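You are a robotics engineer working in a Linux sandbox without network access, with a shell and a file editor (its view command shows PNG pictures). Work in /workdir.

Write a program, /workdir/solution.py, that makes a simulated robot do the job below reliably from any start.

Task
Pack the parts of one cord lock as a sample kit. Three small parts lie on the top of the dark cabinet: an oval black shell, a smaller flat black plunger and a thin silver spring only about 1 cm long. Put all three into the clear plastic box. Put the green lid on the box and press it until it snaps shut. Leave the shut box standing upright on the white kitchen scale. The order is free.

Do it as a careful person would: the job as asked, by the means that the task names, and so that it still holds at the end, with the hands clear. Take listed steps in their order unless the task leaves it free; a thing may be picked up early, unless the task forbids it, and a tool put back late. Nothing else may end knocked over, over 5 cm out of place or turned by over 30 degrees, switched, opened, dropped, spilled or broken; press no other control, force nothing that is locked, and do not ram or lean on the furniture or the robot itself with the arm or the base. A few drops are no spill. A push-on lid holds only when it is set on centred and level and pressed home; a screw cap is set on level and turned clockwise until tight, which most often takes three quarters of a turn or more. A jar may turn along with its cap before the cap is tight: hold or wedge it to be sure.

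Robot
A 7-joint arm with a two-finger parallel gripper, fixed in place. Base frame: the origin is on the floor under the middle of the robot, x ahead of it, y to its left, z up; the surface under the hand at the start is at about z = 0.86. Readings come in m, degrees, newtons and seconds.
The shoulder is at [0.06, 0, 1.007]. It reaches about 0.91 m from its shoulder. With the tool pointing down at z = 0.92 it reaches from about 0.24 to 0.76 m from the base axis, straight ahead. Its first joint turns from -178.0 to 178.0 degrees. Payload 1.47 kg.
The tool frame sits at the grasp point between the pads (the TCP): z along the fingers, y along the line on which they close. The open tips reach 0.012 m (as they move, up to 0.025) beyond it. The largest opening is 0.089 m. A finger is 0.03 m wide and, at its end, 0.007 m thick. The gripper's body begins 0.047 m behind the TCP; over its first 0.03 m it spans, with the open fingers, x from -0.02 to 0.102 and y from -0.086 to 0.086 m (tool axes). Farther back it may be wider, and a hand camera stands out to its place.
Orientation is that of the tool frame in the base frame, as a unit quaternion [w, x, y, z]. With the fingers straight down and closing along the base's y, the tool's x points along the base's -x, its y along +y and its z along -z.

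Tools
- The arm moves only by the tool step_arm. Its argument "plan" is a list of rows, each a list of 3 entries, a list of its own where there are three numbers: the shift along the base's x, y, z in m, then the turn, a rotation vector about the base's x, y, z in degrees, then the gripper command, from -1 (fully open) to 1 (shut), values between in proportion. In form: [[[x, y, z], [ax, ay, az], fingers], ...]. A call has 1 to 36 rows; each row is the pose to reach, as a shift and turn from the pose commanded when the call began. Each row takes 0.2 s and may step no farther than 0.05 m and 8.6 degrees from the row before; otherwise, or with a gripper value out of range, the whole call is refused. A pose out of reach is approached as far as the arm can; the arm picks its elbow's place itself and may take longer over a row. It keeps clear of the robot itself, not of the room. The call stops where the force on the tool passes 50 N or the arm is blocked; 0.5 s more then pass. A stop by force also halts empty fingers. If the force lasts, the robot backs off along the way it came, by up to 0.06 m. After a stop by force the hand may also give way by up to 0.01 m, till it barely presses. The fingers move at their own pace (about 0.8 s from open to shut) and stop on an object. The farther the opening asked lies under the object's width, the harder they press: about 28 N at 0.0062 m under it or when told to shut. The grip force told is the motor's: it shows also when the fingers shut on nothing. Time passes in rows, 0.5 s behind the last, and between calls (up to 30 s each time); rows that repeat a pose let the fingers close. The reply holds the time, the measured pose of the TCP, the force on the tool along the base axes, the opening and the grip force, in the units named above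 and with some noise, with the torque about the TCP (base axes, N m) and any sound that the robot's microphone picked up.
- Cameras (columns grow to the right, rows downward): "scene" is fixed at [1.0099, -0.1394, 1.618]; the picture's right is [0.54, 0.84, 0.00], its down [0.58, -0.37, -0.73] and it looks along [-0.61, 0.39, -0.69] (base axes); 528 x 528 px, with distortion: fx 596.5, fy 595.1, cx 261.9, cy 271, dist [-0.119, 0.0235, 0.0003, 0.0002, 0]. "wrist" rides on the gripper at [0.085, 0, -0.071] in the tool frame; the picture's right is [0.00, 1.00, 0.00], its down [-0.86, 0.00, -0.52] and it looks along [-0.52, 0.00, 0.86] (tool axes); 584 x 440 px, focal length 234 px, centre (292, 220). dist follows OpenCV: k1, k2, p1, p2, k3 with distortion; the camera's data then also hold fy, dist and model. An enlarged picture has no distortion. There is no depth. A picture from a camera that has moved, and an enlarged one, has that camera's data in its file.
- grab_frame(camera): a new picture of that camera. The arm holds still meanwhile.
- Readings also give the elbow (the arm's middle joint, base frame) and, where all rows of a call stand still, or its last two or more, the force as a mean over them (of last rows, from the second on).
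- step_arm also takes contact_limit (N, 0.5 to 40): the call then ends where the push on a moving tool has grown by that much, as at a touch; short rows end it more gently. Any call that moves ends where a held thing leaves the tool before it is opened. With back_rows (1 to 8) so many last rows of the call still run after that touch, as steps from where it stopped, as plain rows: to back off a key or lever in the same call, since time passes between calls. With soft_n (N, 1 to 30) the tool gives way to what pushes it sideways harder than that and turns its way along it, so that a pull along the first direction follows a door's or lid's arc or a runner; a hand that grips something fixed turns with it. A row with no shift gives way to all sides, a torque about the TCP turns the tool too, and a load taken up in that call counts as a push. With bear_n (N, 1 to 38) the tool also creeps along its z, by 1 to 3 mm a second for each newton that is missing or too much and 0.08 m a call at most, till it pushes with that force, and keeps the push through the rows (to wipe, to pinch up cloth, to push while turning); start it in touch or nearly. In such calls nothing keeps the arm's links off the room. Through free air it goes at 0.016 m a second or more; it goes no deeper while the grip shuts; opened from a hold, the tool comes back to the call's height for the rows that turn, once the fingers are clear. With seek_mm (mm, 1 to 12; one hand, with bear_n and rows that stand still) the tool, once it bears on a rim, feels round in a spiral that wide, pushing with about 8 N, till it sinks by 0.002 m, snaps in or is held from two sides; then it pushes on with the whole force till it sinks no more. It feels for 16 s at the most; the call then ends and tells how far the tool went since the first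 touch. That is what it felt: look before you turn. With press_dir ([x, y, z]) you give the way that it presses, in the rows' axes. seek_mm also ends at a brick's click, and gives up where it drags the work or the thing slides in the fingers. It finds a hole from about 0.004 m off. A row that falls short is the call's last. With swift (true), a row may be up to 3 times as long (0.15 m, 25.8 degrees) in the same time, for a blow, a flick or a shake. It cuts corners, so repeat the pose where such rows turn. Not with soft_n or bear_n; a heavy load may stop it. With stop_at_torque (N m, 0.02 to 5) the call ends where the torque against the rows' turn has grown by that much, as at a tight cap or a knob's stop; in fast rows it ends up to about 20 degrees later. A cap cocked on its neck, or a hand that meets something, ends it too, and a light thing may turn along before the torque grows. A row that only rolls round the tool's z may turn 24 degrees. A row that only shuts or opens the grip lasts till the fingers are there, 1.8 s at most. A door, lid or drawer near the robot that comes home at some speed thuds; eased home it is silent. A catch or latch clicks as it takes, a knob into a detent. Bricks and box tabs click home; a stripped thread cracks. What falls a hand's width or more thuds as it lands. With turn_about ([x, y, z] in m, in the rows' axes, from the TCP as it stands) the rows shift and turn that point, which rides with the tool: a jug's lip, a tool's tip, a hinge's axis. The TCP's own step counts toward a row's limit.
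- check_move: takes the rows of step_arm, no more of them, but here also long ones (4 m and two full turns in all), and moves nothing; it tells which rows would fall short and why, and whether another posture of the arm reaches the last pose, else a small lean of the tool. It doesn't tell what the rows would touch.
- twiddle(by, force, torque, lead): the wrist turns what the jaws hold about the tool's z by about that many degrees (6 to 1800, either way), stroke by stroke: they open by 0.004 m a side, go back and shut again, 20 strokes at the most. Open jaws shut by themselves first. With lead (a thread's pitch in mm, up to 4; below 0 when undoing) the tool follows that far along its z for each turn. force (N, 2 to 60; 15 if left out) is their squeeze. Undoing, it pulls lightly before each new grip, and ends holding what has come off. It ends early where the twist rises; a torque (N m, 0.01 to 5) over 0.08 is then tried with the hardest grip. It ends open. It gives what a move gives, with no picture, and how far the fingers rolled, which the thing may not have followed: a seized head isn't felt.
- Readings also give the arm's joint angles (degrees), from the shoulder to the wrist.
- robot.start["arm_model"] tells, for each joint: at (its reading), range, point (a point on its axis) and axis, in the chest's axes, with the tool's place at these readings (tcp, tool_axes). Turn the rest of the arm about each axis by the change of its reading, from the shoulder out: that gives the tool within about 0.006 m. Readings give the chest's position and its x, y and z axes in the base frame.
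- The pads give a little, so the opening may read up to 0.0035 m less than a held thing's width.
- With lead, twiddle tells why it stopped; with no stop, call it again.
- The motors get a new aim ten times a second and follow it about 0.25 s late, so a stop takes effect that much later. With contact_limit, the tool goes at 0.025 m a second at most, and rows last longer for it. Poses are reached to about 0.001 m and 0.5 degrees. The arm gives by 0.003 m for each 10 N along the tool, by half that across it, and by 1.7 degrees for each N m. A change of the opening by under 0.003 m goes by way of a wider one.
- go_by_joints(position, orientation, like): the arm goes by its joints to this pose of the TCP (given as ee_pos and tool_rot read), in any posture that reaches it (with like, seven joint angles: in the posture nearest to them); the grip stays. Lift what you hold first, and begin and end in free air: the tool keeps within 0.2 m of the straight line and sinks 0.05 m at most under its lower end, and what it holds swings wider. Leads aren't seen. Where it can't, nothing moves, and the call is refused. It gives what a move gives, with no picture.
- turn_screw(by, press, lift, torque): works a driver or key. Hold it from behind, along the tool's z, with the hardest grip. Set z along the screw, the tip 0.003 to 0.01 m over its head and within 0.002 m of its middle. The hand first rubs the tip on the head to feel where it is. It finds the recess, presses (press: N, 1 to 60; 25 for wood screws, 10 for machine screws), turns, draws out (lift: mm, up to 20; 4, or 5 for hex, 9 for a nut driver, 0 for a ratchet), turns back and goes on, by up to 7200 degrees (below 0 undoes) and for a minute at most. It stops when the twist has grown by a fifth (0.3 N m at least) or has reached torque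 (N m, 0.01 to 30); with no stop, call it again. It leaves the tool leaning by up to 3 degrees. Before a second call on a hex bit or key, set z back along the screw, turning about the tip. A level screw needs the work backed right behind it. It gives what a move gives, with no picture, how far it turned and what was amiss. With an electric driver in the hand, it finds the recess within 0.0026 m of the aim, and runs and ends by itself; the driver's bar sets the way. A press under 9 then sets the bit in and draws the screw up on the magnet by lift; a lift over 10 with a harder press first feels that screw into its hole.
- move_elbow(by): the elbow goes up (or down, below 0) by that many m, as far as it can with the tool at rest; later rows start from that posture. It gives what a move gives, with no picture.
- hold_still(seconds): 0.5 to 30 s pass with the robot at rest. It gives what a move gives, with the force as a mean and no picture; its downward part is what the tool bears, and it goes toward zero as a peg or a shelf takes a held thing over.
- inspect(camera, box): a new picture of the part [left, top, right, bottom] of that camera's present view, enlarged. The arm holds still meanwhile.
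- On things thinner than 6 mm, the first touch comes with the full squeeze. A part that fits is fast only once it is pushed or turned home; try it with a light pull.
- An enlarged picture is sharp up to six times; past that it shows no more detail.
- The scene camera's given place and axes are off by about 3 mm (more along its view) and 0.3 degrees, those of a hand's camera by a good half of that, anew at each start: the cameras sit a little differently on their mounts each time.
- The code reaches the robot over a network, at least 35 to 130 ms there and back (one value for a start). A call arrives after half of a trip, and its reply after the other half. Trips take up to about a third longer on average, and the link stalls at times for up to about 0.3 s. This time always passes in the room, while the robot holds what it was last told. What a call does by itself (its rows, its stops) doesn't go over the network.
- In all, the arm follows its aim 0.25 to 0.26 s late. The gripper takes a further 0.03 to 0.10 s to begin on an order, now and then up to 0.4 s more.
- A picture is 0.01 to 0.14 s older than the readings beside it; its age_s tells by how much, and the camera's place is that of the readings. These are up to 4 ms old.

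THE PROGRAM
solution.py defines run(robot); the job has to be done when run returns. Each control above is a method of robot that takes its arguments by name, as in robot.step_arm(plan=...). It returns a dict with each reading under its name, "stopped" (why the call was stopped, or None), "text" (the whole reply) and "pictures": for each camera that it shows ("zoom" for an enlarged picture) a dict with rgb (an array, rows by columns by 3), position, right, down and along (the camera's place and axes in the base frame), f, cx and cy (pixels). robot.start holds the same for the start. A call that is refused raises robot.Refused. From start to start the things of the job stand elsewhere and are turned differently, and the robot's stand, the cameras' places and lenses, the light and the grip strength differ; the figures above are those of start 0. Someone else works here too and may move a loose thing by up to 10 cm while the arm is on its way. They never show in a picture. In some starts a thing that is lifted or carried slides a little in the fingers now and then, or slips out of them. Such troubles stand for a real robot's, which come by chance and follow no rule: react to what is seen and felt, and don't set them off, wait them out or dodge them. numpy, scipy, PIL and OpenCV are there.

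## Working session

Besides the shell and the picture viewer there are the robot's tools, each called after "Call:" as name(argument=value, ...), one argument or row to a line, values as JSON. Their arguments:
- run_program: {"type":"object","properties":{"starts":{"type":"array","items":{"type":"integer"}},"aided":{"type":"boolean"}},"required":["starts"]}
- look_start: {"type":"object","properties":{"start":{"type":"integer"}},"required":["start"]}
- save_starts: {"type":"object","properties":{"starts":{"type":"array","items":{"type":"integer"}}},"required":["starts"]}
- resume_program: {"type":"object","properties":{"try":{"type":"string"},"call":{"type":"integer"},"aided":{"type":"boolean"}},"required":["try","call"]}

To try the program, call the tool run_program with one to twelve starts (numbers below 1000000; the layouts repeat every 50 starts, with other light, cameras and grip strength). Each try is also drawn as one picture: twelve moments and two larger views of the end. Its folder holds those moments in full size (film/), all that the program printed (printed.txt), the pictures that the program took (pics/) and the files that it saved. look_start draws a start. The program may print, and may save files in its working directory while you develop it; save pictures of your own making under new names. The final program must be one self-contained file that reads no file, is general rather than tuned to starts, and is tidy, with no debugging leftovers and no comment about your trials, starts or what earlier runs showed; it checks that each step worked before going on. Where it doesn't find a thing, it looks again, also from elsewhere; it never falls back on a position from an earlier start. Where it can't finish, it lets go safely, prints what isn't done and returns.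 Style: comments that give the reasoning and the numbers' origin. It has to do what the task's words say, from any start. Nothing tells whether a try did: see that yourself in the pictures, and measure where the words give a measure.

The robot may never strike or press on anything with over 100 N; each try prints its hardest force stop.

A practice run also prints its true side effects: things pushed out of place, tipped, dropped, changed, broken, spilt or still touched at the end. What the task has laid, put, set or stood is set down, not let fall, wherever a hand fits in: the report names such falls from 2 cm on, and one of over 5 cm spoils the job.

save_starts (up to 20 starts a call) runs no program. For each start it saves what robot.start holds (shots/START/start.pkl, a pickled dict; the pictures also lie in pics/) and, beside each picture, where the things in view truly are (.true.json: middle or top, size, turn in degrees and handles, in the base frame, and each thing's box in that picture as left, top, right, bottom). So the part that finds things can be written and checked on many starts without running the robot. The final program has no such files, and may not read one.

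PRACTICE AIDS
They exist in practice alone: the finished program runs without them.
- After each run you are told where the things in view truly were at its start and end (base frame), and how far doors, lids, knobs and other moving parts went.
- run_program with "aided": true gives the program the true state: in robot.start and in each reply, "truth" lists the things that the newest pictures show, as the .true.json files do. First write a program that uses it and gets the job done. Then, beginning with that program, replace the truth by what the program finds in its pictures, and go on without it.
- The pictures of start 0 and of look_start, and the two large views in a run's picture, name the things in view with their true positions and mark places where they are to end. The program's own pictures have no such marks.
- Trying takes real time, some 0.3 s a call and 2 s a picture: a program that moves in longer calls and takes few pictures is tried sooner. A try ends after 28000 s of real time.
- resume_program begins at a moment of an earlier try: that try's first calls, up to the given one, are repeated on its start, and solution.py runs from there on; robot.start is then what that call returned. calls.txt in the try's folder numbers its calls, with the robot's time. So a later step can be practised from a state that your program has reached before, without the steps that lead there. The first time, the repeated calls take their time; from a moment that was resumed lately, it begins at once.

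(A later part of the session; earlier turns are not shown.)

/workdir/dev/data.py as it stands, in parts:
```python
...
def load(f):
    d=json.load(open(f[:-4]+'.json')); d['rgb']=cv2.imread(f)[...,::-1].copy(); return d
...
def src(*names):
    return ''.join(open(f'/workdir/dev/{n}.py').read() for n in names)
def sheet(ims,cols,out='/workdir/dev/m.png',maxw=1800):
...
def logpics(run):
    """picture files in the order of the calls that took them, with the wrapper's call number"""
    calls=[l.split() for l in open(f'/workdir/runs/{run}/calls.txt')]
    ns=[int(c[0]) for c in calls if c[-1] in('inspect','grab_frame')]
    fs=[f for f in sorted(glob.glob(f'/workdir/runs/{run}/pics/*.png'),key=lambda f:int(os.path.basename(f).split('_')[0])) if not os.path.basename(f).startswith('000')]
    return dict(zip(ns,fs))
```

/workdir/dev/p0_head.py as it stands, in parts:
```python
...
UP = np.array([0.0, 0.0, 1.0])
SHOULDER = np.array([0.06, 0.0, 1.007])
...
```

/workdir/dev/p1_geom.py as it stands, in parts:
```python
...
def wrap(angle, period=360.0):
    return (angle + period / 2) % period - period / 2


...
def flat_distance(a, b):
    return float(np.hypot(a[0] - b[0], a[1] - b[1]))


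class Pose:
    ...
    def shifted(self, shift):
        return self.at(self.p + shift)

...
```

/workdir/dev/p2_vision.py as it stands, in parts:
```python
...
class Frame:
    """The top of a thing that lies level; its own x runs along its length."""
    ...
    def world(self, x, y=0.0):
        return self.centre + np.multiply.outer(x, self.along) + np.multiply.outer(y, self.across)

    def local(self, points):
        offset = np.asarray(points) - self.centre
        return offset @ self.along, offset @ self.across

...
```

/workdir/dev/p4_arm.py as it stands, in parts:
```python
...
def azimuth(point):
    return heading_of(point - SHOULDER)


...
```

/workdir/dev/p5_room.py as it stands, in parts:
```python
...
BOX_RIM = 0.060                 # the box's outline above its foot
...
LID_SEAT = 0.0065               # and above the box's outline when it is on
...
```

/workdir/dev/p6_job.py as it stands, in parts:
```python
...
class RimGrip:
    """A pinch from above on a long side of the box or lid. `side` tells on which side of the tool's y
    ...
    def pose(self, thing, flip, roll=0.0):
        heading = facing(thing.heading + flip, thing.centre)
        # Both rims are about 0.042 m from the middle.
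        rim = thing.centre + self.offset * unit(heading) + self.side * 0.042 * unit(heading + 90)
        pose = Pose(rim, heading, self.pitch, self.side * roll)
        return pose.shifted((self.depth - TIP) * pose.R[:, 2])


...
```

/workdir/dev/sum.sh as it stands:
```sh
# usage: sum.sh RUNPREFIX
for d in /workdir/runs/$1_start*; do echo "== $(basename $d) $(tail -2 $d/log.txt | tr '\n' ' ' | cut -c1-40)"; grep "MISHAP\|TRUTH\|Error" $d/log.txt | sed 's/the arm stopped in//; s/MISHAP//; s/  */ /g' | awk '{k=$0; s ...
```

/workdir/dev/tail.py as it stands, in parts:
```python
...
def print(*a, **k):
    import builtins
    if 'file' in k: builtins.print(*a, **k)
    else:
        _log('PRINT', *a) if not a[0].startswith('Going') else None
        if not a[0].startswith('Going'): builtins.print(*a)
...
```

```bash
cd /workdir/runs; echo 12; sed -n '/\[ 9[0-9] /,/MISHAP/p' 029_start12/log.txt | cut -c1-150 | head -32; echo 5; grep -B8 -m1 "lid is out" 029_start5/log.txt | cut -c1-150; grep "cabinet\|clutter" 029_start{5,12,15}/log.txt | cut -c1-330
```

```text
12
[ 91 200.6]   match box 0.46 (0.7375,-0.0425,0.9200) h93.0 162.0x90.0
[ 91 200.6]   refine box 0.33 (0.7347,-0.0416,0.9239) h91.5 162.0x90.0  err along -464.3 across -93.2 yaw -10.5 tilt 0 z [0.878, 0.939]
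[ 91 200.6]   match box 0.00 None
[ 93 202.5]   match box 0.50 (0.7375,-0.0000,0.9200) h93.0 162.0x90.0
[ 93 202.5]   refine box 0.45 (0.7370,-0.0051,0.9228) h91.6 162.0x90.0  err along -427.9 across -96.1 yaw -10.4 tilt 0 z [0.878, 0.939]
[ 93 202.5]   match box 0.00 None
[ 96 208.7]   match box 0.54 (0.4100,0.2525,0.9200) h93.0 162.0x90.0
[ 96 208.7]   match box 0.56 (0.4850,0.2950,0.9380) h96.0 162.0x90.0
[ 99 215.0]   match box 0.42 (0.5550,0.2500,0.9200) h93.0 162.0x90.0
[ 99 215.0]   refine box 0.00 (0.5550,0.2500,0.9200) h93.0 162.0x90.0  err along -165.9 across 82.8 yaw -9.0 tilt 0 z [0.878, 0.939]
[ 99 215.0]   match box 0.39 (0.5975,0.3800,0.9380) h0.0 162.0x90.0
[101 217.1]   match box 0.39 (0.6050,0.2750,0.9200) h3.0 162.0x90.0
[101 217.1]   match box 0.34 (0.6125,0.3675,0.9380) h0.0 162.0x90.0
[103 221.6]   match box 0.64 (0.2600,-0.1075,0.9200) h93.0 162.0x90.0
[103 221.6]   match box 0.51 (0.5725,0.3725,0.9380) h87.0 162.0x90.0
[105 226.6]   match box 0.51 (0.2575,-0.0600,0.9200) h87.0 162.0x90.0
[105 226.6]   refine box 0.43 (0.2619,-0.0591,0.9335) h90.2 162.0x90.0  err along -478.1 across 368.4 yaw -11.8 tilt 0 z [0.878, 0.939]
[105 226.6]   match box 0.00 None
[107 228.7]   match box 0.39 (0.3075,-0.0500,0.9200) h87.0 162.0x90.0
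[107 228.7]   match box 0.00 None
[107 228.7] MISHAP the box was not found
5
[ 88 205.4]   match box 0.65 (0.2169,0.7396,0.9200) h45.0 162.0x90.0
[ 88 205.4]   refine box 0.41 (0.2207,0.7363,0.9218) h45.0 162.0x90.0  err along -7.9 across 107.2 yaw -0.0 tilt 0 z [0.878, 0.939]
[ 88 205.4]   match box 0.70 (0.3019,0.6696,0.9380) h135.0 162.0x90.0
[ 88 205.4]   refine box 0.99 (0.3021,0.6674,0.9406) h134.9 162.0x90.0  err along 0.9 across -1.0 yaw -0.1 tilt 0 z [0.878, 0.939]
[ 88 205.4]   CHECK scale
[ 88 205.4]   refine scale 0.79 (0.3097,0.6721,0.8880) h45.0 220.0x170.0  err along 4.1 across 3.1 yaw -0.0 tilt 0 z [0.86, 0.878]
[ 90 207.7] contents {'spring', 'plunger', 'shell'}
[ 90 207.7] FETCH_LID 
[ 90 207.7] MISHAP the lid is out of reach
029_start5/log.txt:[  3   6.3] cabinet (0.4262,0.4012,0.8600) h315.0 919.2x540.0
029_start5/log.txt:[  7  15.4] clutter 0.92 499 [(35, 10), (35, 15), (35, 20), (40, -10), (40, -5), (40, 10), (40, 15), (40, 20), (40, 25), (45, -10), (45, -5), (45, 15), (45, 20), (45, 25)]
029_start12/log.txt:[  3   7.8] cabinet (0.5350,0.0425,0.8600) h270.0 885.0x520.0
029_start12/log.txt:[  7  17.4] clutter 0.92 540 [(25, -10), (25, -5), (30, -10), (30, -5), (35, -10), (35, -5), (35, 10), (35, 15), (35, 20), (40, 10), (40, 15), (40, 20), (45, 15), (45, 20)]
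029_start15/log.txt:[  3   6.3] cabinet (0.4350,0.4825,0.8600) h270.0 535.0x440.0
029_start15/log.txt:[  7  11.5] clutter 0.53 0 []
```

```bash
cd /workdir/runs; echo 15; grep -v "match" 029_start15/log.txt | sed -n '3,48p' | cut -c1-150
```

```text
15
[  7  11.5] clutter 0.53 0 []
[  9  14.0]   refine scale 0.77 (0.3985,0.5898,0.8870) h90.4 220.0x170.0  err along -0.2 across -0.5 yaw 0.4 tilt 0 z [0.86, 0.878]
[ 11  16.8]   refine box 1.00 (0.6009,0.6044,0.9212) h177.8 162.0x90.0  err along 1.2 across -2.3 yaw 0.8 tilt 0 z [0.86, 0.921]
[ 11  16.8] MOVE_BOX 
[ 13  21.1]   CHECK box
[ 13  21.1]   refine box 0.94 (0.6017,0.6033,0.9216) h177.8 162.0x90.0  err along 0.3 across -1.3 yaw 0.8 tilt 0 z [0.86, 0.921]
[ 15  25.6]   grip 0.0000 -> 0.0075
[ 17  30.6]   travel off (0.3594,0.5497,0.9566) h0.4 p20.0 r-6.0 (0.3596,0.5498,0.9597) h0.2 p20.8 r-6.2
[ 18  31.7]   feel 21.9 xy err 0.7 at (0.3593,0.5490,0.9585) h0.2 p20.7 r-6.1 w 0.0078
[ 18  31.7] MISHAP the box did not come down on the scale
[ 18  31.7] LET_GO 
[ 20  37.0]   feel 19.4 xy err 0.8 at (0.5608,0.5644,0.9380) h-1.9 p20.3 r-5.9 w 0.0078
[ 21  38.4]   grip 0.0178 -> 0.0176
[ 24  43.8]   refine box 0.99 (0.5997,0.6110,0.9214) h2.3 162.0x90.0  err along -1.3 across 2.1 yaw 0.3 tilt 0 z [0.86, 0.921]
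[ 24  43.8]   refine box 0.46 (0.4220,0.6569,0.7933) h90.3 162.0x90.0  err along 48.9 across 178.7 yaw -1.7 tilt 0 z [0.86, 0.921]
[ 24  43.8] MOVE_BOX 
[ 27  51.1]   CHECK box
[ 27  51.1]   refine box 0.71 (0.5901,0.6027,0.9254) h2.0 162.0x90.0  err along -11.1 across -5.9 yaw 0.0 tilt 0 z [0.86, 0.921]
[ 29  55.6]   grip 0.0000 -> 0.0074
[ 31  58.9]   STOP stopped in row 7: the held thing left the tool; the commanded pose is now the measured one
[ 31  58.9] MISHAP the arm stopped in row 7: the held thing left the tool
[ 31  58.9] LET_GO 
[ 31  58.9] MISHAP the fingers hold nothing
[ 31  58.9] MISHAP the fingers hold nothing
[ 32  60.3]   grip 0.0100 -> 0.0098
[ 36  68.1]   refine box 0.98 (0.5789,0.6221,0.9211) h5.1 162.0x90.0  err along -1.9 across 2.3 yaw 0.1 tilt 0 z [0.86, 0.921]
[ 36  68.1]   refine box 0.48 (0.4216,0.6329,0.9497) h0.5 162.0x90.0  err along -159.3 across 14.2 yaw -4.5 tilt 0 z [0.86, 0.921]
[ 38  70.1]   refine box 0.98 (0.5794,0.6218,0.9213) h5.1 162.0x90.0  err along -1.4 across 1.9 yaw 0.1 tilt 0 z [0.86, 0.921]
[ 38  70.1]   refine box 0.37 (0.4545,0.6116,0.9374) h90.6 162.0x90.0  err along -7.1 across 126.6 yaw -4.4 tilt 0 z [0.86, 0.921]
[ 38  70.1] MOVE_BOX 
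[ 40  73.8]   CHECK box
[ 40  73.8]   refine box 0.76 (0.5818,0.6208,0.9223) h5.0 162.0x90.0  err along 0.9 across 0.7 yaw 0.0 tilt 0 z [0.86, 0.921]
[ 42  78.3]   grip 0.0000 -> 0.0071
[ 44  83.1]   travel off (0.3589,0.5495,0.9580) h0.4 p15.0 r-6.0 (0.3592,0.5492,0.9613) h0.2 p16.3 r-6.9
[ 45  84.2]   feel 22.0 xy err 0.6 at (0.3584,0.5492,0.9600) h0.2 p15.8 r-6.6 w 0.0073
[ 45  84.2] MISHAP the box did not come down on the scale
[ 45  84.2] LET_GO 
[ 47  89.0]   feel 21.3 xy err 0.8 at (0.5433,0.5775,0.9413) h5.0 p15.4 r-6.2 w 0.0073
[ 48  90.4]   grip 0.0173 -> 0.0175
[ 51  95.8]   refine box 0.98 (0.5705,0.6254,0.9217) h10.0 162.0x90.0  err along -1.1 across 2.6 yaw -0.0 tilt 0 z [0.86, 0.921]
[ 51  95.8]   refine box 0.40 (0.4493,0.6049,0.9314) h92.9 162.0x90.0  err along -12.0 across 123.4 yaw -7.1 tilt 0 z [0.86, 0.921]
[ 51  95.8] MOVE_BOX 
[ 53  99.3]   CHECK box
[ 53  99.3]   refine box 0.89 (0.5712,0.6243,0.9224) h10.0 162.0x90.0  err along -0.6 across 1.4 yaw 0.0 tilt 0 z [0.86, 0.921]
[ 55 104.2]   grip 0.0000 -> 0.0073
[ 58 113.5]   feel 0.9 xy err 0.8 at (0.3827,0.5511,0.9336) h0.2 p35.1 r-6.2 w 0.0073
```

```bash
cd /workdir; cat > solution.py <<'EOF'
def run(robot):
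    r=robot.grab_frame(camera="wrist"); print([ (t['name'],t.get('centre'),t.get('tilt'),t.get('foot_top_z')) for t in r.get('truth',[]) if 'box' in t['name']])
    r=robot.inspect(camera="scene",box=[100,0,400,300])
EOF
head -20 runs/029_start15/calls.txt | tail -6
```

```text
15 25.6 s step_arm
16 27.0 s step_arm
17 30.6 s step_arm
18 31.7 s step_arm
19 35.4 s step_arm
20 37.0 s step_arm
```

Call:
resume_program(
  try="029_start15",
  call=17,
  aided=true,
)

```text
start 15: the program ran to its end; ended at 31 s after 2 calls; force stops 0; side effects: box is still touched; picture: runs/030_start15/film.png
truly, at the start (base frame, m): cord lock shell middle [0.513, 0.243, 0.863], turned 162.0 degrees; spare lidded box middle [0.602, 0.602, 0.89], turned 177.0 degrees; cord lock plunger middle [0.428, 0.346, 0.862], turned -32.0 degrees; kitchen scale pan top [0.398, 0.608, 0.878], turned 0.0 degrees; kitchen scale tare button middle [0.453, 0.504, 0.879], slid to -0.0 (shut 0.0, open 0.002); kitchen scale middle [0.398, 0.59, 0.869], turned 0.0 degrees; lid middle [0.708, 0.3, 0.878], turned 90.0 degrees
truly, at the end (base frame, m): cord lock shell middle [0.513, 0.243, 0.863], turned 162.0 degrees; spare lidded box middle [0.397, 0.597, 0.913], turned -177.0 degrees; cord lock plunger middle [0.428, 0.346, 0.862], turned -32.0 degrees; small spring middle [0.493, 0.457, 0.861], turned -161.0 degrees; kitchen scale pan top [0.398, 0.608, 0.878], turned 0.0 degrees; kitchen scale middle [0.398, 0.59, 0.869], turned 0.0 degrees; kitchen scale tare button middle [0.453, 0.504, 0.879], slid to -0.0 (shut 0.0, open 0.002); lid middle [0.708, 0.3, 0.878], turned 90.0 degrees
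truly, parts that move: kitchen scale tare button slides from 0 (shut) to 2 (open) mm: -0 at the start, -0 to -0 on the way, -0 at the end
[('spare lidded box', [0.397, 0.597, 0.913], 5, [0.876, 0.951])]
```

```bash
cd /workdir/dev; python -c "
from data import *
import glob
fs=sorted(glob.glob('/workdir/runs/030_start15/pics/*.png')); print(fs)
L=logpics('029_start15')
sheet([load(f)['rgb'] for f in fs[-2:]]+[load(L[3])['rgb']],3)"
```

```text
['/workdir/runs/030_start15/pics/024_wrist.png', '/workdir/runs/030_start15/pics/025_zoom.png']
```

View /workdir/dev/m.png

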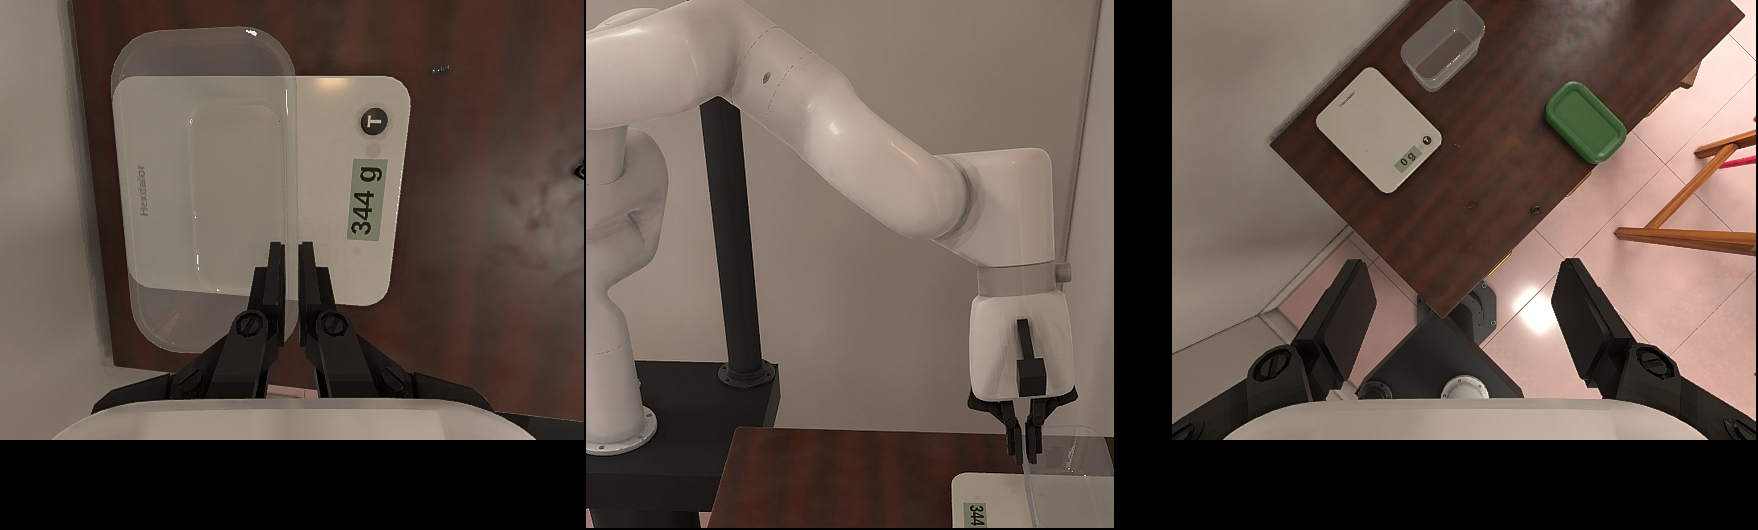

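```bash
cd /workdir/dev; cat > truth.py <<'EOF'
import sys,json,glob,pickle; sys.path.insert(0,'/workdir/dev')
from data import *
exec(src('p0_head','p1_geom','p2_vision','p3_parts','p4_arm','p5_room','p6_job'))
def layout(n):
    T={}
    for f in glob.glob(f'/workdir/shots/{n}/**/*.true.json',recursive=True):
        d=json.load(open(f)); 
        for t in (d if isinstance(d,list) else d.get('things',d.get('truth'))): T[t['name']]=t
    return T
if __name__=='__main__':
    print(glob.glob('/workdir/shots/5/*/*')); T=layout(5); print(T.keys()); print(T.get('kitchen scale pan'))
EOF
python truth.py; cat t_far.py | head -30
```

```text
['/workdir/shots/5/pics/000_wrist.true.json', '/workdir/shots/5/pics/000_scene.png', '/workdir/shots/5/pics/000_wrist.json', '/workdir/shots/5/pics/000_scene.json', '/workdir/shots/5/pics/000_scene.true.json', '/workdir/shots/5/pics/000_wrist.png']
dict_keys(['cord lock shell', 'spare lidded box', 'cord lock plunger', 'kitchen scale pan', 'lid'])
{'name': 'kitchen scale pan', 'top': [0.322, 0.679, 0.878], 'size': [0.146, 0.14], 'yaw': -45.0}
import sys,re; sys.path.insert(0,'/workdir/dev')
from data import *
exec(src('p0_head','p1_geom','p2_vision','p3_parts'))
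ims=[]; import collections; C=collections.Counter()
for s in range(8):
    run=f'027_start{s}'; L=logpics(run); k=0
    for l in open(f'/workdir/runs/{run}/log.txt'):
        if '  parts' not in l: continue
        n=int(l[1:4])
        for m in re.finditer(r'\[(\w+) \(([-\d.]+),([-\d.]+),[\d.]+\) h([-\d.]+) ([\d.]+)x([\d.]+) err along ([-\d.]+) across ([-\d.]+)',l):
            x,y,h,le,w,ea,ec=map(float,m.groups()[1:]); true=np.hypot(ea,ec)<10
            v=View(load(L[n])); P=find_parts(v,np.array([x,y,0.863]),0.05,True)
            got=any(flat_distance(p.centre,[x,y])<0.005 for p in P); C[m.group(1),bool(true),got]+=1
            if true and not got: print('lost',s,n,m.group(1),np.round(v.project(np.array([x,y,0.863]))))
            if got and not true and m.group(1)!='spring' and ims.__len__()<24: ims.append(Plan(v,[x,y,0.863],0.03,0.0005).rgb)
print(sorted(C.items()))
sheet(ims,12)
```

```bash
cd /workdir/dev; cat > t_reach.py <<'EOF'
from truth import *
def slack(pose):
    offset = pose.world([0, 0, -0.247]) - SHOULDER
    along = offset @ pose.R[:, 2]; aside = np.sqrt(offset @ offset - along ** 2)
    return 0.639-np.hypot(along, aside - 0.076)
rows=[]
for n in range(40):
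    T=layout(n); p=T.get('kitchen scale pan')
    if not p: rows.append((9,n)); continue
    pan=Frame(p['top'],p['yaw'],0.146,0.14)
    def best(xs,ys,turns,offs):
        return max(slack(RimGrip(s,0.001,0,o).pose(Frame(pan.world(x,y)+UP*(BOX_RIM+LID_SEAT),pan.heading+t),e).shifted(UP*0.026)) for x in xs for y in ys for t in turns for o in offs for s in(1,-1) for e in (0,180))
    rows.append((best([0],[-0.02],[0],[0]),n,flat_distance(pan.centre,SHOULDER),wrap(azimuth(pan.centre)-pan.heading-90),best([0],[-0.035],[0],[0]),best([0,.012,-.012],[-0.035],[0],[0]),best([0,.012,-.012],[-0.035],[0,15,-15],[0]),best([0,.012,-.012],[-0.035],[0],[0,.02,-.02])))
for r in sorted(rows)[:10]: print(r[1],*[f'{x*1000:.0f}' for x in (r[2],r[0],*r[4:])],f'ang {r[3]:.0f}')
print([r[1] for r in rows if r[0]==9])
far=[]
for n in range(40):
    T=layout(n); far.append((n,*[round(flat_distance(np.array(T[k]['centre']),SHOULDER),2) if k in T else 0 for k in ('spare lidded box','lid','cord lock shell','cord lock plunger')]))
for i in (1,2,3,4): print(sorted([(f[i],f[0]) for f in far])[::-1][:6])
EOF
python t_reach.py
```

```text
12 736 -15 -4 3 8 14 ang 36
5 728 -1 11 16 19 24 ang 24
13 718 8 21 26 28 33 ang 22
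15 696 26 38 44 48 53 ang -29
25 696 29 41 46 49 53 ang -22
24 695 32 45 48 50 54 ang 17
19 678 43 54 60 64 69 ang 28
37 676 44 56 61 65 71 ang -29
18 678 47 60 64 65 69 ang -18
16 680 47 61 63 64 67 ang 12
[]
[(0.83, 14), (0.83, 2), (0.81, 15), (0.81, 4), (0.8, 34), (0.8, 22)]
[(0.71, 15), (0.65, 38), (0.64, 8), (0.62, 18), (0.59, 26), (0.58, 27)]
[(0.81, 22), (0.79, 25), (0.75, 4), (0.7, 30), (0.7, 2), (0.67, 34)]
[(0.62, 32), (0.61, 35), (0.59, 3), (0.56, 5), (0.54, 11), (0.54, 1)]
```

```bash
cd /workdir/runs; echo 12; grep -v match 029_start12/log.txt | sed -n '/contents.*spring.*plunger\|contents.*plunger.*spring/,$p' | head -8 | cut -c1-150; grep -n "match box" 029_start12/log.txt | sed -n '12,20p' | cut -c1-100; echo 2;  grep -v "match" 029_start2/log.txt | sed -n '/FETCH_LID/,$p' | cut -c1-160 | head -64
```

```text
12
[ 77 173.8] contents {'spring', 'shell', 'plunger'}
[ 77 173.8] FETCH_LID 
[ 79 177.3]   refine box 0.55 (0.6350,0.4032,0.9461) h0.2 162.0x90.0  err along 5.9 across -16.8 yaw -11.8 tilt 0 z [0.878, 0.939]
[ 83 187.3]   refine box 0.42 (0.2569,-0.0568,0.9178) h90.2 162.0x90.0  err along -475.6 across 373.6 yaw -11.8 tilt 0 z [0.878, 0.939]
[ 89 198.7]   refine box 0.35 (0.7283,-0.0793,0.9201) h92.7 162.0x90.0  err along -503.5 across -75.2 yaw -9.3 tilt 0 z [0.878, 0.939]
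[ 91 200.6]   refine box 0.33 (0.7347,-0.0416,0.9239) h91.5 162.0x90.0  err along -464.3 across -93.2 yaw -10.5 tilt 0 z [0.878, 0.939]
[ 93 202.5]   refine box 0.45 (0.7370,-0.0051,0.9228) h91.6 162.0x90.0  err along -427.9 across -96.1 yaw -10.4 tilt 0 z [0.878, 0.939]
[ 99 215.0]   refine box 0.00 (0.5550,0.2500,0.9200) h93.0 162.0x90.0  err along -165.9 across 82.8 yaw -9.0 tilt 0 z [0.878, 0.939]
66:[ 75 171.7]   match box 0.61 (0.6305,0.4201,0.9380) h102.0 162.0x90.0
72:[ 79 177.3]   match box 0.34 (0.4955,0.3990,0.9200) h90.0 162.0x90.0
73:[ 79 177.3]   match box 0.52 (0.6330,0.4040,0.9380) h0.0 162.0x90.0
75:[ 81 182.4]   match box 0.70 (0.2600,-0.1075,0.9200) h93.0 162.0x90.0
76:[ 81 182.4]   match box 0.51 (0.5725,0.3725,0.9380) h87.0 162.0x90.0
77:[ 83 187.3]   match box 0.52 (0.2575,-0.0575,0.9200) h87.0 162.0x90.0
79:[ 83 187.3]   match box 0.00 None
80:[ 85 189.5]   match box 0.39 (0.3075,-0.0500,0.9200) h87.0 162.0x90.0
81:[ 85 189.5]   match box 0.00 None
2
[ 92 197.1] FETCH_LID 
[ 94 200.4]   refine box 0.98 (0.5915,-0.3547,0.9429) h89.9 162.0x90.0  err along -2.7 across -2.5 yaw -0.1 tilt 0 z [0.878, 0.939]
[ 96 204.7]   refine lid 1.00 (0.3032,-0.6583,0.8877) h-0.0 170.0x98.0  err along 3.2 across -2.3 yaw -0.0 tilt 0 z [0.87, 0.887]
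[ 96 204.7]   refine lid 1.00 (0.3031,-0.6583,0.8877) h-0.1 170.0x98.0  err along 3.1 across -2.3 yaw -0.1 tilt 0 z [0.87, 0.887]
[ 98 209.8]   CHECK lid
[ 98 209.8]   refine lid 0.92 (0.2981,-0.6583,0.8882) h-0.2 170.0x98.0  err along -1.9 across -2.3 yaw -0.2 tilt 0 z [0.87, 0.887]
[ 99 214.5]   feel 0.0 xy err 0.4 at (0.3035,-0.6166,0.9080) h-180.2 p-0.0 r-0.1 w 0.0299
[101 217.4]   grip 0.0000 -> 0.0122
[101 217.4] PUT_LID 
[103 223.2]   STOP stopped in row 19: the held thing left the tool; the commanded pose is now the measured one
[103 223.2] MISHAP the arm stopped in row 19: the held thing left the tool
[103 223.2] LET_GO 
[103 223.2] MISHAP the fingers hold nothing
[103 223.2] MISHAP the fingers hold nothing
[104 224.7]   grip 0.0100 -> 0.0101
[107 229.5]   refine lid 0.92 (0.5006,-0.3911,0.8969) h92.6 170.0x98.0  err along 0.8 across -3.6 yaw 0.6 tilt 7 z [0.869, 0.908]
[107 229.5]   refine lid 0.00 (0.4792,-0.4020,0.9265) h93.0 170.0x98.0  err along -9.1 across 18.3 yaw 1.0 tilt 7 z [0.869, 0.908]
[107 229.5]   refine lid 0.83 (0.5013,-0.3913,0.8978) h93.4 170.0x98.0  err along 0.5 across -4.3 yaw 1.4 tilt 7 z [0.869, 0.908]
[109 231.9]   refine lid 0.93 (0.5005,-0.3906,0.8967) h91.8 170.0x98.0  err along 1.3 across -3.5 yaw -0.2 tilt 7 z [0.869, 0.908]
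[109 231.9]   refine lid 0.00 (0.4806,-0.3836,0.9265) h93.0 170.0x98.0  err along 9.3 across 15.9 yaw 1.0 tilt 7 z [0.869, 0.908]
[109 231.9]   refine lid 0.90 (0.5005,-0.3906,0.8967) h91.7 170.0x98.0  err along 1.3 across -3.5 yaw -0.3 tilt 7 z [0.869, 0.908]
[111 234.2]   refine box 0.63 (0.6164,-0.2175,0.8850) h0.2 162.0x90.0  err along 27.8 across 134.4 yaw 0.2 tilt 0 z [0.878, 0.939]
[111 234.2]   refine box 0.98 (0.5927,-0.3521,0.9431) h89.9 162.0x90.0  err along -0.1 across -3.7 yaw -0.1 tilt 0 z [0.878, 0.939]
[111 234.2]   CHECK scale
[111 234.2]   refine scale 0.76 (0.5937,-0.3465,0.8817) h-0.1 220.0x170.0  err along 3.7 across -0.5 yaw -0.1 tilt 0 z [0.86, 0.878]
[113 236.6] contents {'shell', 'plunger', 'spring'}
[113 236.6] FETCH_LID 
[115 239.8]   refine box 0.67 (0.6763,-0.3468,0.9439) h89.3 162.0x90.0  err along 6.3 across -87.2 yaw -0.7 tilt 0 z [0.878, 0.939]
[117 241.9]   refine box 0.40 (0.6006,-0.3521,0.9471) h98.1 162.0x90.0  err along -1.7 across -11.5 yaw 8.1 tilt 0 z [0.878, 0.939]
[119 244.0]   refine box 0.73 (0.6829,-0.3507,0.9347) h89.4 162.0x90.0  err along 2.3 across -93.8 yaw -0.6 tilt 0 z [0.878, 0.939]
[123 252.9]   refine box 0.65 (0.6093,-0.2163,0.9025) h-0.1 162.0x90.0  err along 20.2 across 135.7 yaw -0.1 tilt 0 z [0.878, 0.939]
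[123 252.9]   refine box 0.56 (0.6443,-0.2269,0.9478) h-0.1 162.0x90.0  err along 55.0 across 125.3 yaw -0.1 tilt 0 z [0.878, 0.939]
[127 260.4]   refine box 0.64 (0.6306,-0.2158,0.9041) h-0.0 162.0x90.0  err along 41.5 across 136.2 yaw -0.0 tilt 0 z [0.878, 0.939]
[127 260.4]   refine box 0.74 (0.6652,-0.2158,0.9044) h-0.1 162.0x90.0  err along 76.0 across 136.3 yaw -0.1 tilt 0 z [0.878, 0.939]
[127 260.4] MISHAP the box has been moved
[127 260.4] LET_GO 
[128 261.9]   grip 0.0885 -> 0.0889
[131 266.2]   refine lid 0.87 (0.5006,-0.3906,0.8966) h91.7 170.0x98.0  err along 1.3 across -3.7 yaw -0.3 tilt 7 z [0.869, 0.908]
[131 266.2]   refine lid 0.00 (0.4805,-0.3831,0.9265) h93.0 170.0x98.0  err along 9.8 across 16.0 yaw 1.0 tilt 7 z [0.869, 0.908]
[131 266.2]   refine lid 0.89 (0.5007,-0.3906,0.8963) h91.5 170.0x98.0  err along 1.3 across -3.7 yaw -0.5 tilt 7 z [0.869, 0.908]
[133 269.4]   refine box 0.74 (0.6660,-0.2118,0.9051) h-0.1 162.0x90.0  err along 76.8 across 140.3 yaw -0.1 tilt 0 z [0.878, 0.939]
[133 269.4]   refine box 0.72 (0.6659,-0.2118,0.9051) h-0.1 162.0x90.0  err along 76.6 across 140.4 yaw -0.1 tilt 0 z [0.878, 0.939]
[133 269.4] MOVE_BOX 
[135 272.9]   CHECK box
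[135 272.9]   refine box 0.51 (0.6652,-0.2021,0.9100) h0.1 162.0x90.0  err along 76.4 across 149.8 yaw 0.1 tilt 0 z [0.878, 0.939]
[137 277.6]   grip 0.0000 -> 0.0
[137 277.6] MISHAP the fingers hold nothing
[137 277.6] LET_GO 
[138 279.0]   grip 0.0100 -> 0.01
[141 285.3]   refine lid 0.90 (0.5007,-0.3907,0.8966) h91.8 170.0x98.0  err along 1.2 across -3.7 yaw -0.2 tilt 7 z [0.869, 0.908]
[141 285.3]   refine lid 0.00 (0.4807,-0.3831,0.9265) h93.0 170.0x98.0  err along 9.7 across 15.8 yaw 1.0 tilt 7 z [0.869, 0.908]
[141 285.3]   refine lid 0.94 (0.5007,-0.3906,0.8965) h91.9 170.0x98.0  err along 1.2 across -3.7 yaw -0.1 tilt 7 z [0.869, 0.908]
[143 288.4]   refine box 0.74 (0.6660,-0.2111,0.9062) h179.9 162.0x90.0  err along -76.8 across -141.0 yaw -0.1 tilt 0 z [0.878, 0.939]
[143 288.4]   refine box 0.74 (0.6660,-0.2110,0.9060) h-0.0 162.0x90.0  err along 76.9 across 141.0 yaw -0.0 tilt 0 z [0.878, 0.939]
[143 288.4] MOVE_BOX 
[145 292.0]   CHECK box
[145 292.0]   refine box 0.46 (0.6654,-0.2167,0.9101) h179.2 162.0x90.0  err along -74.6 across -136.3 yaw -0.8 tilt 0 z [0.878, 0.939]
[145 292.0] MISHAP the box has been moved
[145 292.0] LET_GO 
[146 293.6]   grip 0.0448 -> 0.0446
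[149 298.4]   refine lid 0.90 (0.5010,-0.3905,0.8966) h91.8 170.0x98.0  err along 1.4 across -4.0 yaw -0.2 tilt 7 z [0.869, 0.908]
[149 298.4]   refine lid 0.00 (0.4807,-0.3831,0.9265) h93.0 170.0x98.0  err along 9.7 across 15.8 yaw 1.0 tilt 7 z [0.869, 0.908]
[149 298.4]   refine lid 0.93 (0.5010,-0.3905,0.8965) h91.7 170.0x98.0  err along 1.4 across -4.1 yaw -0.3 tilt 7 z [0.869, 0.908]
[151 301.1]   refine box 0.64 (0.6064,-0.2139,0.9024) h-0.1 162.0x90.0  err along 17.0 across 138.2 yaw -0.1 tilt 0 z [0.878, 0.939]
```

```bash
cd /workdir/dev; python -c "
from data import *
A=logpics('029_start12');B=logpics('029_start2')
sheet([load(f)['rgb'] for f in (A[75],A[79],A[81],B[111],B[115],B[133])],3)"
```

```text
(no output)
```

View /workdir/dev/m.png

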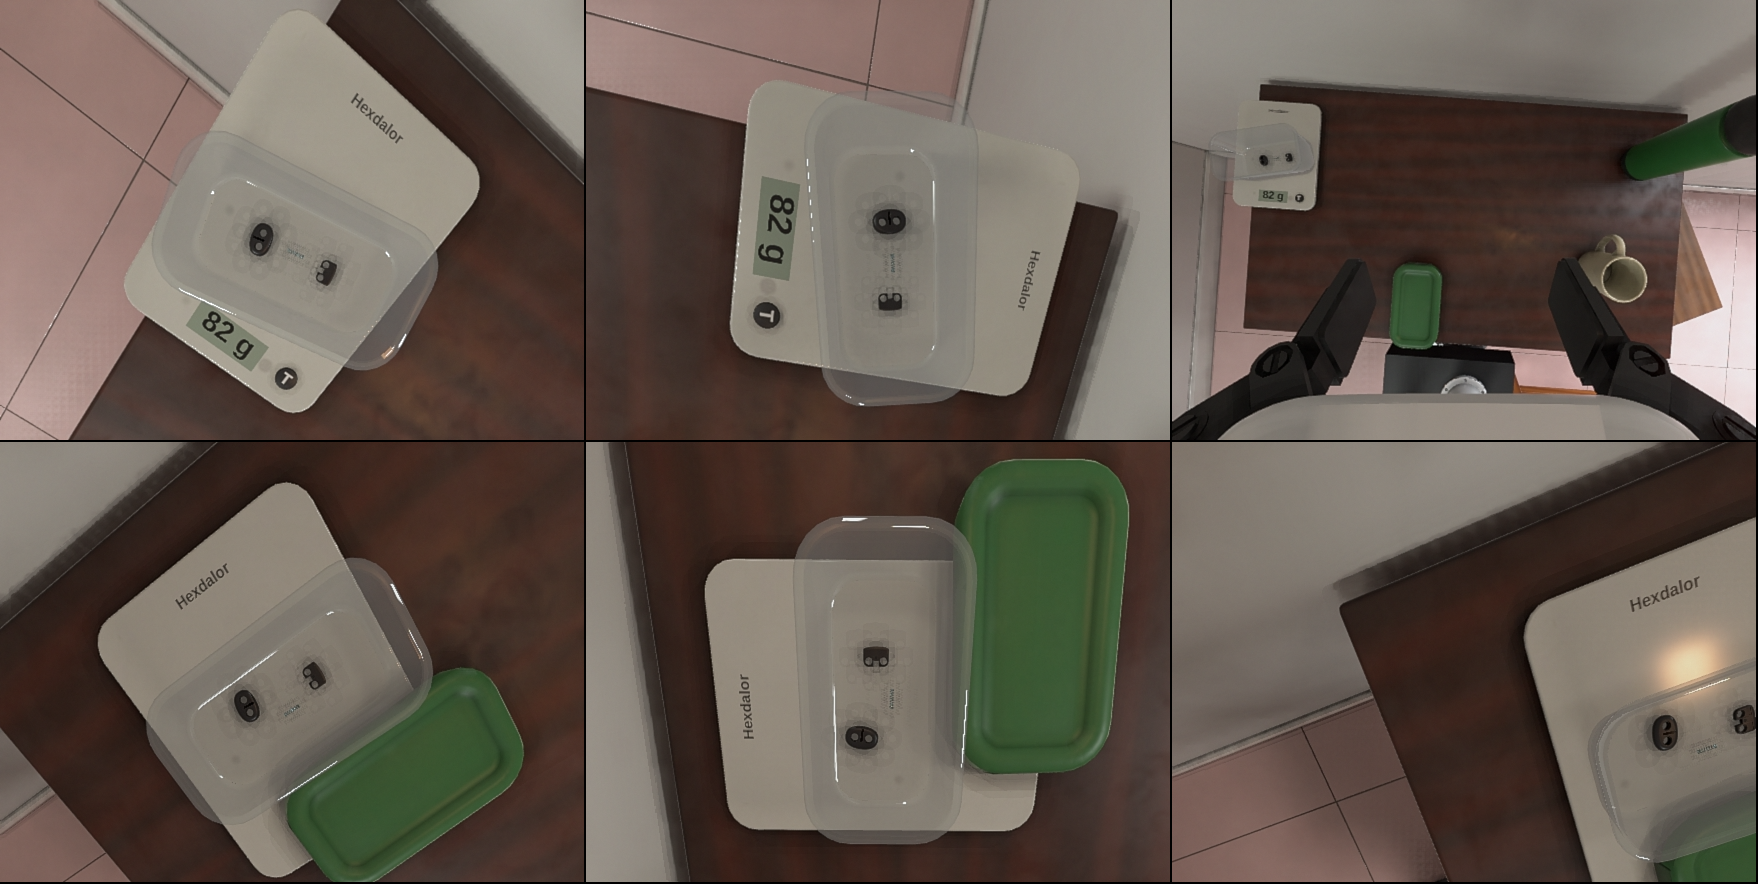

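```bash
cd /workdir/runs; for s in 9 4; do echo $s; grep "parts\|PACK\|contents\|MISHAP\|cabinet\|clutter" 029_start$s/log.txt | sed '/MISHAP/q' | sed 's/ err along/ e/g; s/ across//g; s/,0.8630//g' | cut -c1-220 | awk '{k=$0; sub(/^\[[^]]*\]/,"",k); if(k!=p) print; p=k}'; done; echo 7; grep -B6 -A1 -m1 MISHAP 029_start7/log.txt | cut -c1-150
```

```text
9
[  3   6.5] cabinet (0.5675,0.3850,0.8600) h0.0 1085.0x520.0
[  7  13.8] clutter 0.96 248 [(30, -10), (30, -5), (35, -10), (35, -5), (40, -10)]
[ 24  44.5] contents set()
[ 26  48.1]   parts
[ 28  51.1]   parts [shell (0.4647,0.2373) h61.1 22.9x15.9 e 1.0 0.9 yaw 0.1 ti] [spring (0.3848,0.3357) h90.5 14.0x4.1 e 0.7 0.2 yaw -0.5 t]
[ 30  54.5]   parts [spring (0.3841,0.3344) h91.4 13.0x3.5 e -0.5 0.9 yaw 0.4 t]
[ 30  54.5] PACK spring
[ 42  84.0] contents {'spring'}
[ 44  87.1]   parts [shell (0.4637,0.2358) h59.9 23.0x15.9 e -0.8 1.1 yaw -1.1 ]
[ 44  87.1] PACK shell
[ 56 118.0] contents {'spring', 'shell'}
[ 58 121.7]   parts
[ 76 154.0]   parts [spring (0.2014,0.1581) h93.9 16.6x3.4 e -329.0 96.4 yaw 0.]
[ 78 156.7]   parts
[110 211.9] MISHAP a part was not found
4
[  3   6.5] cabinet None
[  5   9.3] cabinet (0.4188,0.4322,0.8600) h269.5 526.9x420.0
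[  9  15.7] clutter 0.52 0 []
[ 26  47.2] contents set()
[ 28  51.1]   parts [spring (0.2788,0.2328) h114.4 14.4x4.9 e -0.2 0.2 yaw 0.4 t]
[ 30  54.4]   parts [spring (0.2789,0.2324) h113.2 13.6x4.3 e -0.5 0.4 yaw -0.8 ]
[ 30  54.4] PACK spring
[ 42  84.0] contents {'spring'}
[ 44  87.8]   parts
[ 46  91.2]   parts [plunger (0.4740,0.2748) h97.0 17.4x12.1 e -0.1 1.0 yaw -2.0 ]
[ 48  94.4]   parts
[ 62 117.3]   parts [plunger (0.4742,0.2724) h109.3 17.3x13.0 e -2.2 1.7 yaw 10.3 ]
[ 64 120.0]   parts [plunger (0.4735,0.2753) h98.6 17.4x12.1 e 0.5 1.4 yaw -0.4 t]
[ 66 123.7]   parts
[ 80 145.3]   parts [plunger (0.4743,0.2745) h97.7 17.3x12.1 e -0.4 0.7 yaw -1.3 ]
[ 80 145.3] PACK plunger
[ 92 176.2] contents {'plunger', 'spring'}
[ 94 180.1]   parts
[128 233.6] MISHAP a part was not found
7
[ 82 190.4]   refine lid 0.99 (0.3525,-0.1024,0.8852) h180.1 170.0x98.0  err along -2.5 across -0.6 yaw 0.1 tilt 0 z [0.87, 0.887]
[ 82 190.4]   match lid 0.00 None
[ 84 193.4]   CHECK lid
[ 84 193.4]   refine lid 0.91 (0.3526,-0.1024,0.8848) h0.1 170.0x98.0  err along 2.6 across 0.6 yaw 0.1 tilt 0 z [0.87, 0.887]
[ 85 198.2]   feel -0.2 xy err 0.1 at (0.3523,-0.0605,0.9078) h0.2 p-0.1 r-0.1 w 0.0299
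[ 87 201.1]   grip 0.0000 -> 0.0
[ 87 201.1] MISHAP the fingers hold nothing
[ 87 201.1] LET_GO 
```

```bash
cd /workdir/dev; python -c "
from data import *
A=logpics('029_start9')
sheet([load(A[k])['rgb'] for k in (3,26,28,58,60,62,64,66,68)],3)"
```

```text
(no output)
```

View /workdir/dev/m.png

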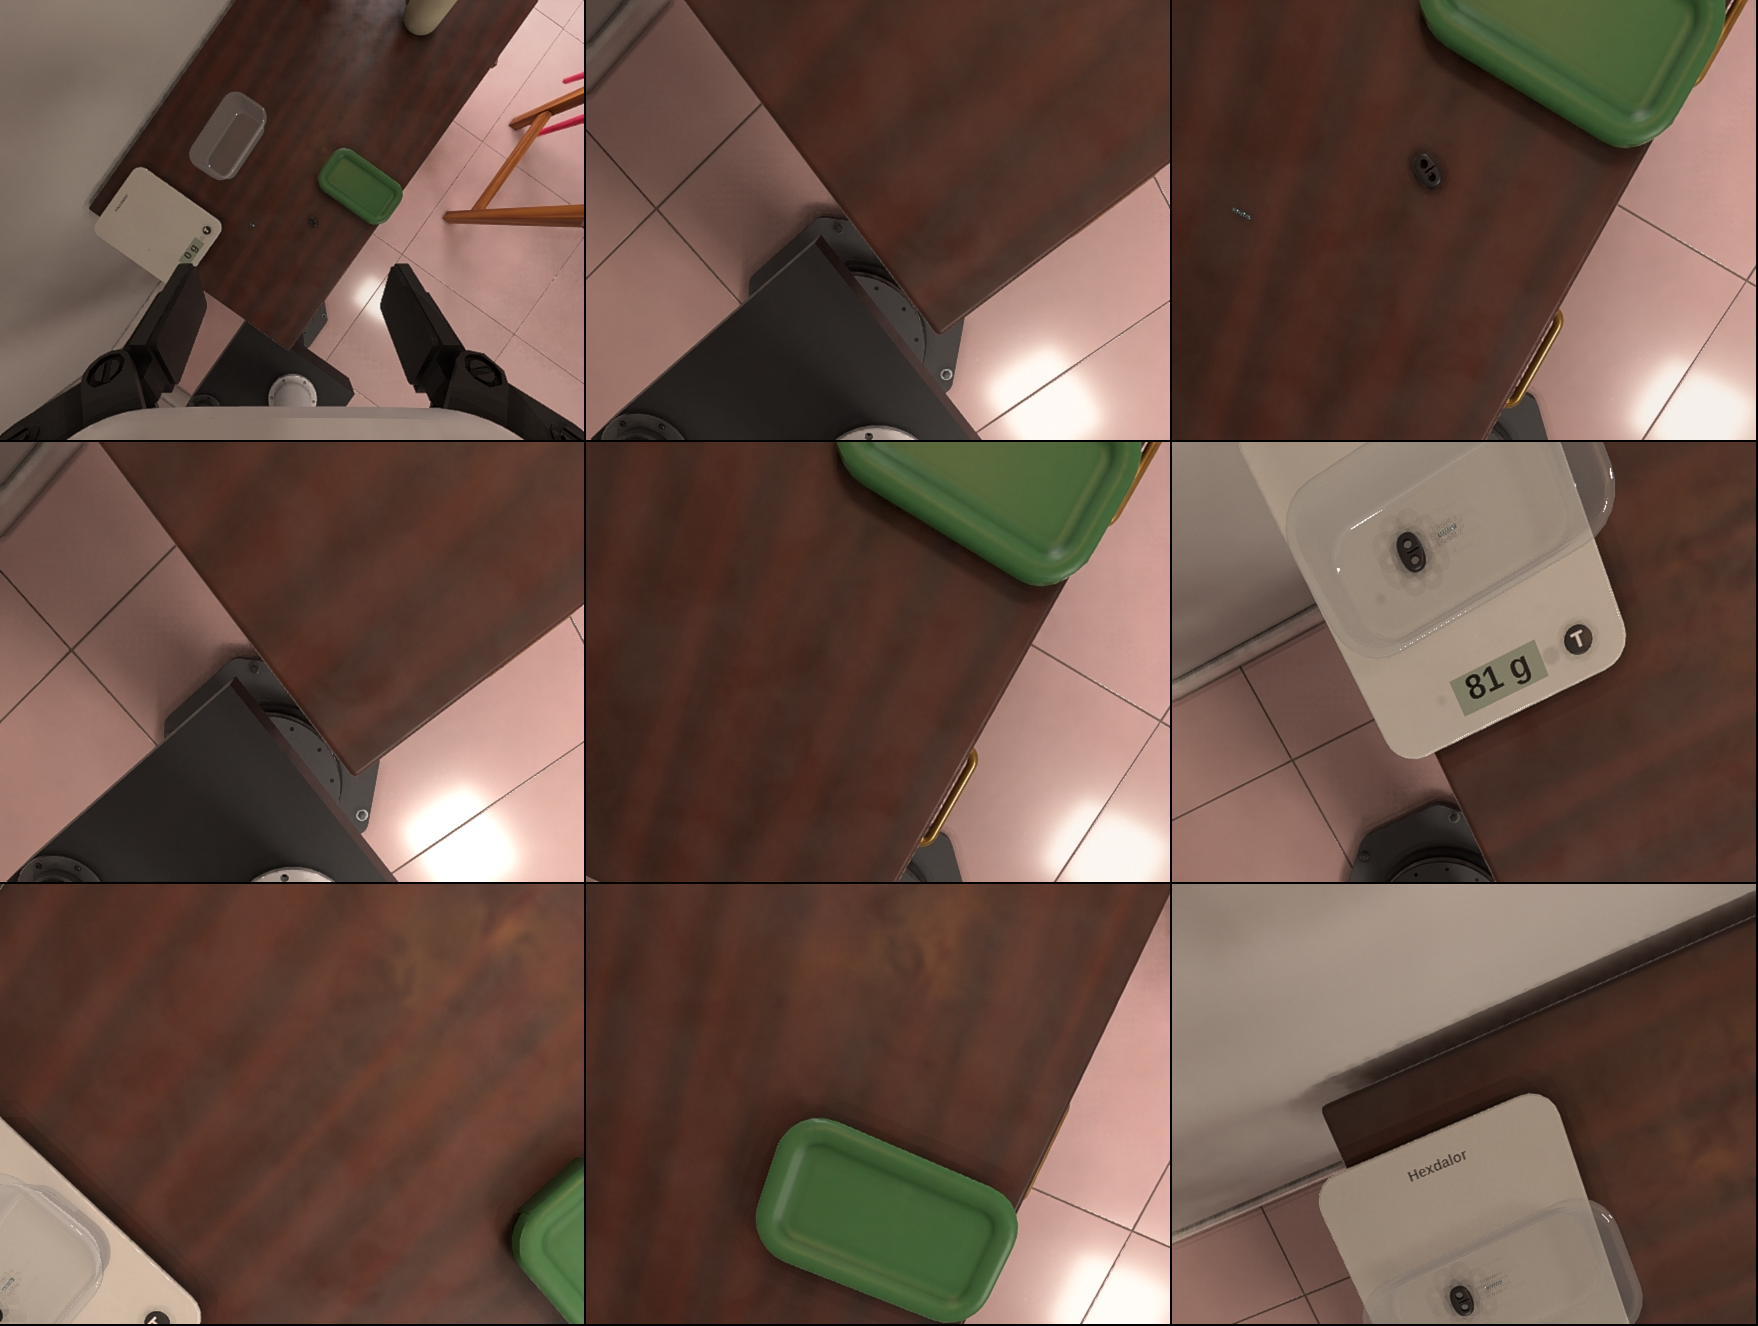

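```bash
cd /workdir/dev; cat > t_hid.py <<'EOF'
from truth import *
for n in range(40):
    T=layout(n); p=T['kitchen scale pan']; sc=Frame(p['top'],p['yaw']); 
    miss=[k for k in ('spare lidded box','lid','cord lock shell','cord lock plunger') if k not in T]
    o=''
    if 'lid' in T:
        L=Frame(T['lid']['centre'],T['lid']['yaw'],0.17,0.098)
        for k in ('cord lock shell','cord lock plunger','small spring'):
            if k in T:
                x,y=L.local(np.array(T[k]['centre'])); d=max(abs(x)-0.085,abs(y)-0.049)
                if d<0.04: o+=f' {k[-6:]} {d*1000:.0f}mm from lid'
    if o or set(miss)-{'lid'}: print(n,'missing',miss,o)
EOF
python t_hid.py; grep -l plunger /workdir/runs/02[89]_start9/*.txt /workdir/runs/010_start9/* 2>/dev/null; grep -h "plunger (" /workdir/runs/028_start9/log.txt | head -3 | cut -c1-200
```

```text
9 missing ['cord lock plunger'] 
10 missing []   shell 37mm from lid
16 missing []   shell 32mm from lid
18 missing []   shell 40mm from lid
19 missing []   shell 31mm from lid
27 missing []   shell 25mm from lid
29 missing []   shell 26mm from lid
37 missing ['lid', 'cord lock plunger'] 
/workdir/runs/028_start9/log.txt
/workdir/runs/028_start9/printed.txt
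/workdir/runs/029_start9/log.txt
/workdir/runs/029_start9/printed.txt
```

Call:
look_start(
  start=9,
)

```text
time: 0.0
ee_pos: [0.3033, 0.3494, 1.1912]
tool_rot: [0.0, 0.0, 1.0, 0.0]
wrist_force: [-0.9, 0.2, -0.4]
torque: [-0.02, -0.02, 0.01]
grip_width: 0.0887
grip_force: 0.0
joint angles: [55.0, -5.2, 0.1, 85.5, 0.0, 99.8, -124.9]
elbow: [0.0725, 0.0211, 1.303]
chest position: [-0.0001, 0.0001, 1.0071]
chest axes: [[1.0, 0.0, 0.0], [0.0, 1.0, 0.0], [0.0, 0.0, 1.0]]
pictures: runs/031_start9/pics/000_scene.png, runs/031_start9/pics/000_wrist.png
```

```bash
cd /workdir/dev; python -c "
from data import *
import cv2
a=[cv2.imread(f'/workdir/runs/031_start9/pics/000_{k}.png')[...,::-1] for k in ('scene','wrist')]
f=cv2.imread('/workdir/runs/029_start9/film.png')[...,::-1]; print(f.shape)
b=[cv2.imread(f'/workdir/shots/37/pics/000_{k}.png')[...,::-1] for k in ('scene','wrist')]
sheet(a+b,4)"; ls /workdir/runs/029_start9/film/
```

```text
(1000, 1280, 3)
00_0s.png
01_39s.png
02_75s.png
03_116s.png
04_174s.png
05_248s.png
06_349s.png
07_482s.png
08_667s.png
09_780s.png
10_913s.png
11_1032s.png
```

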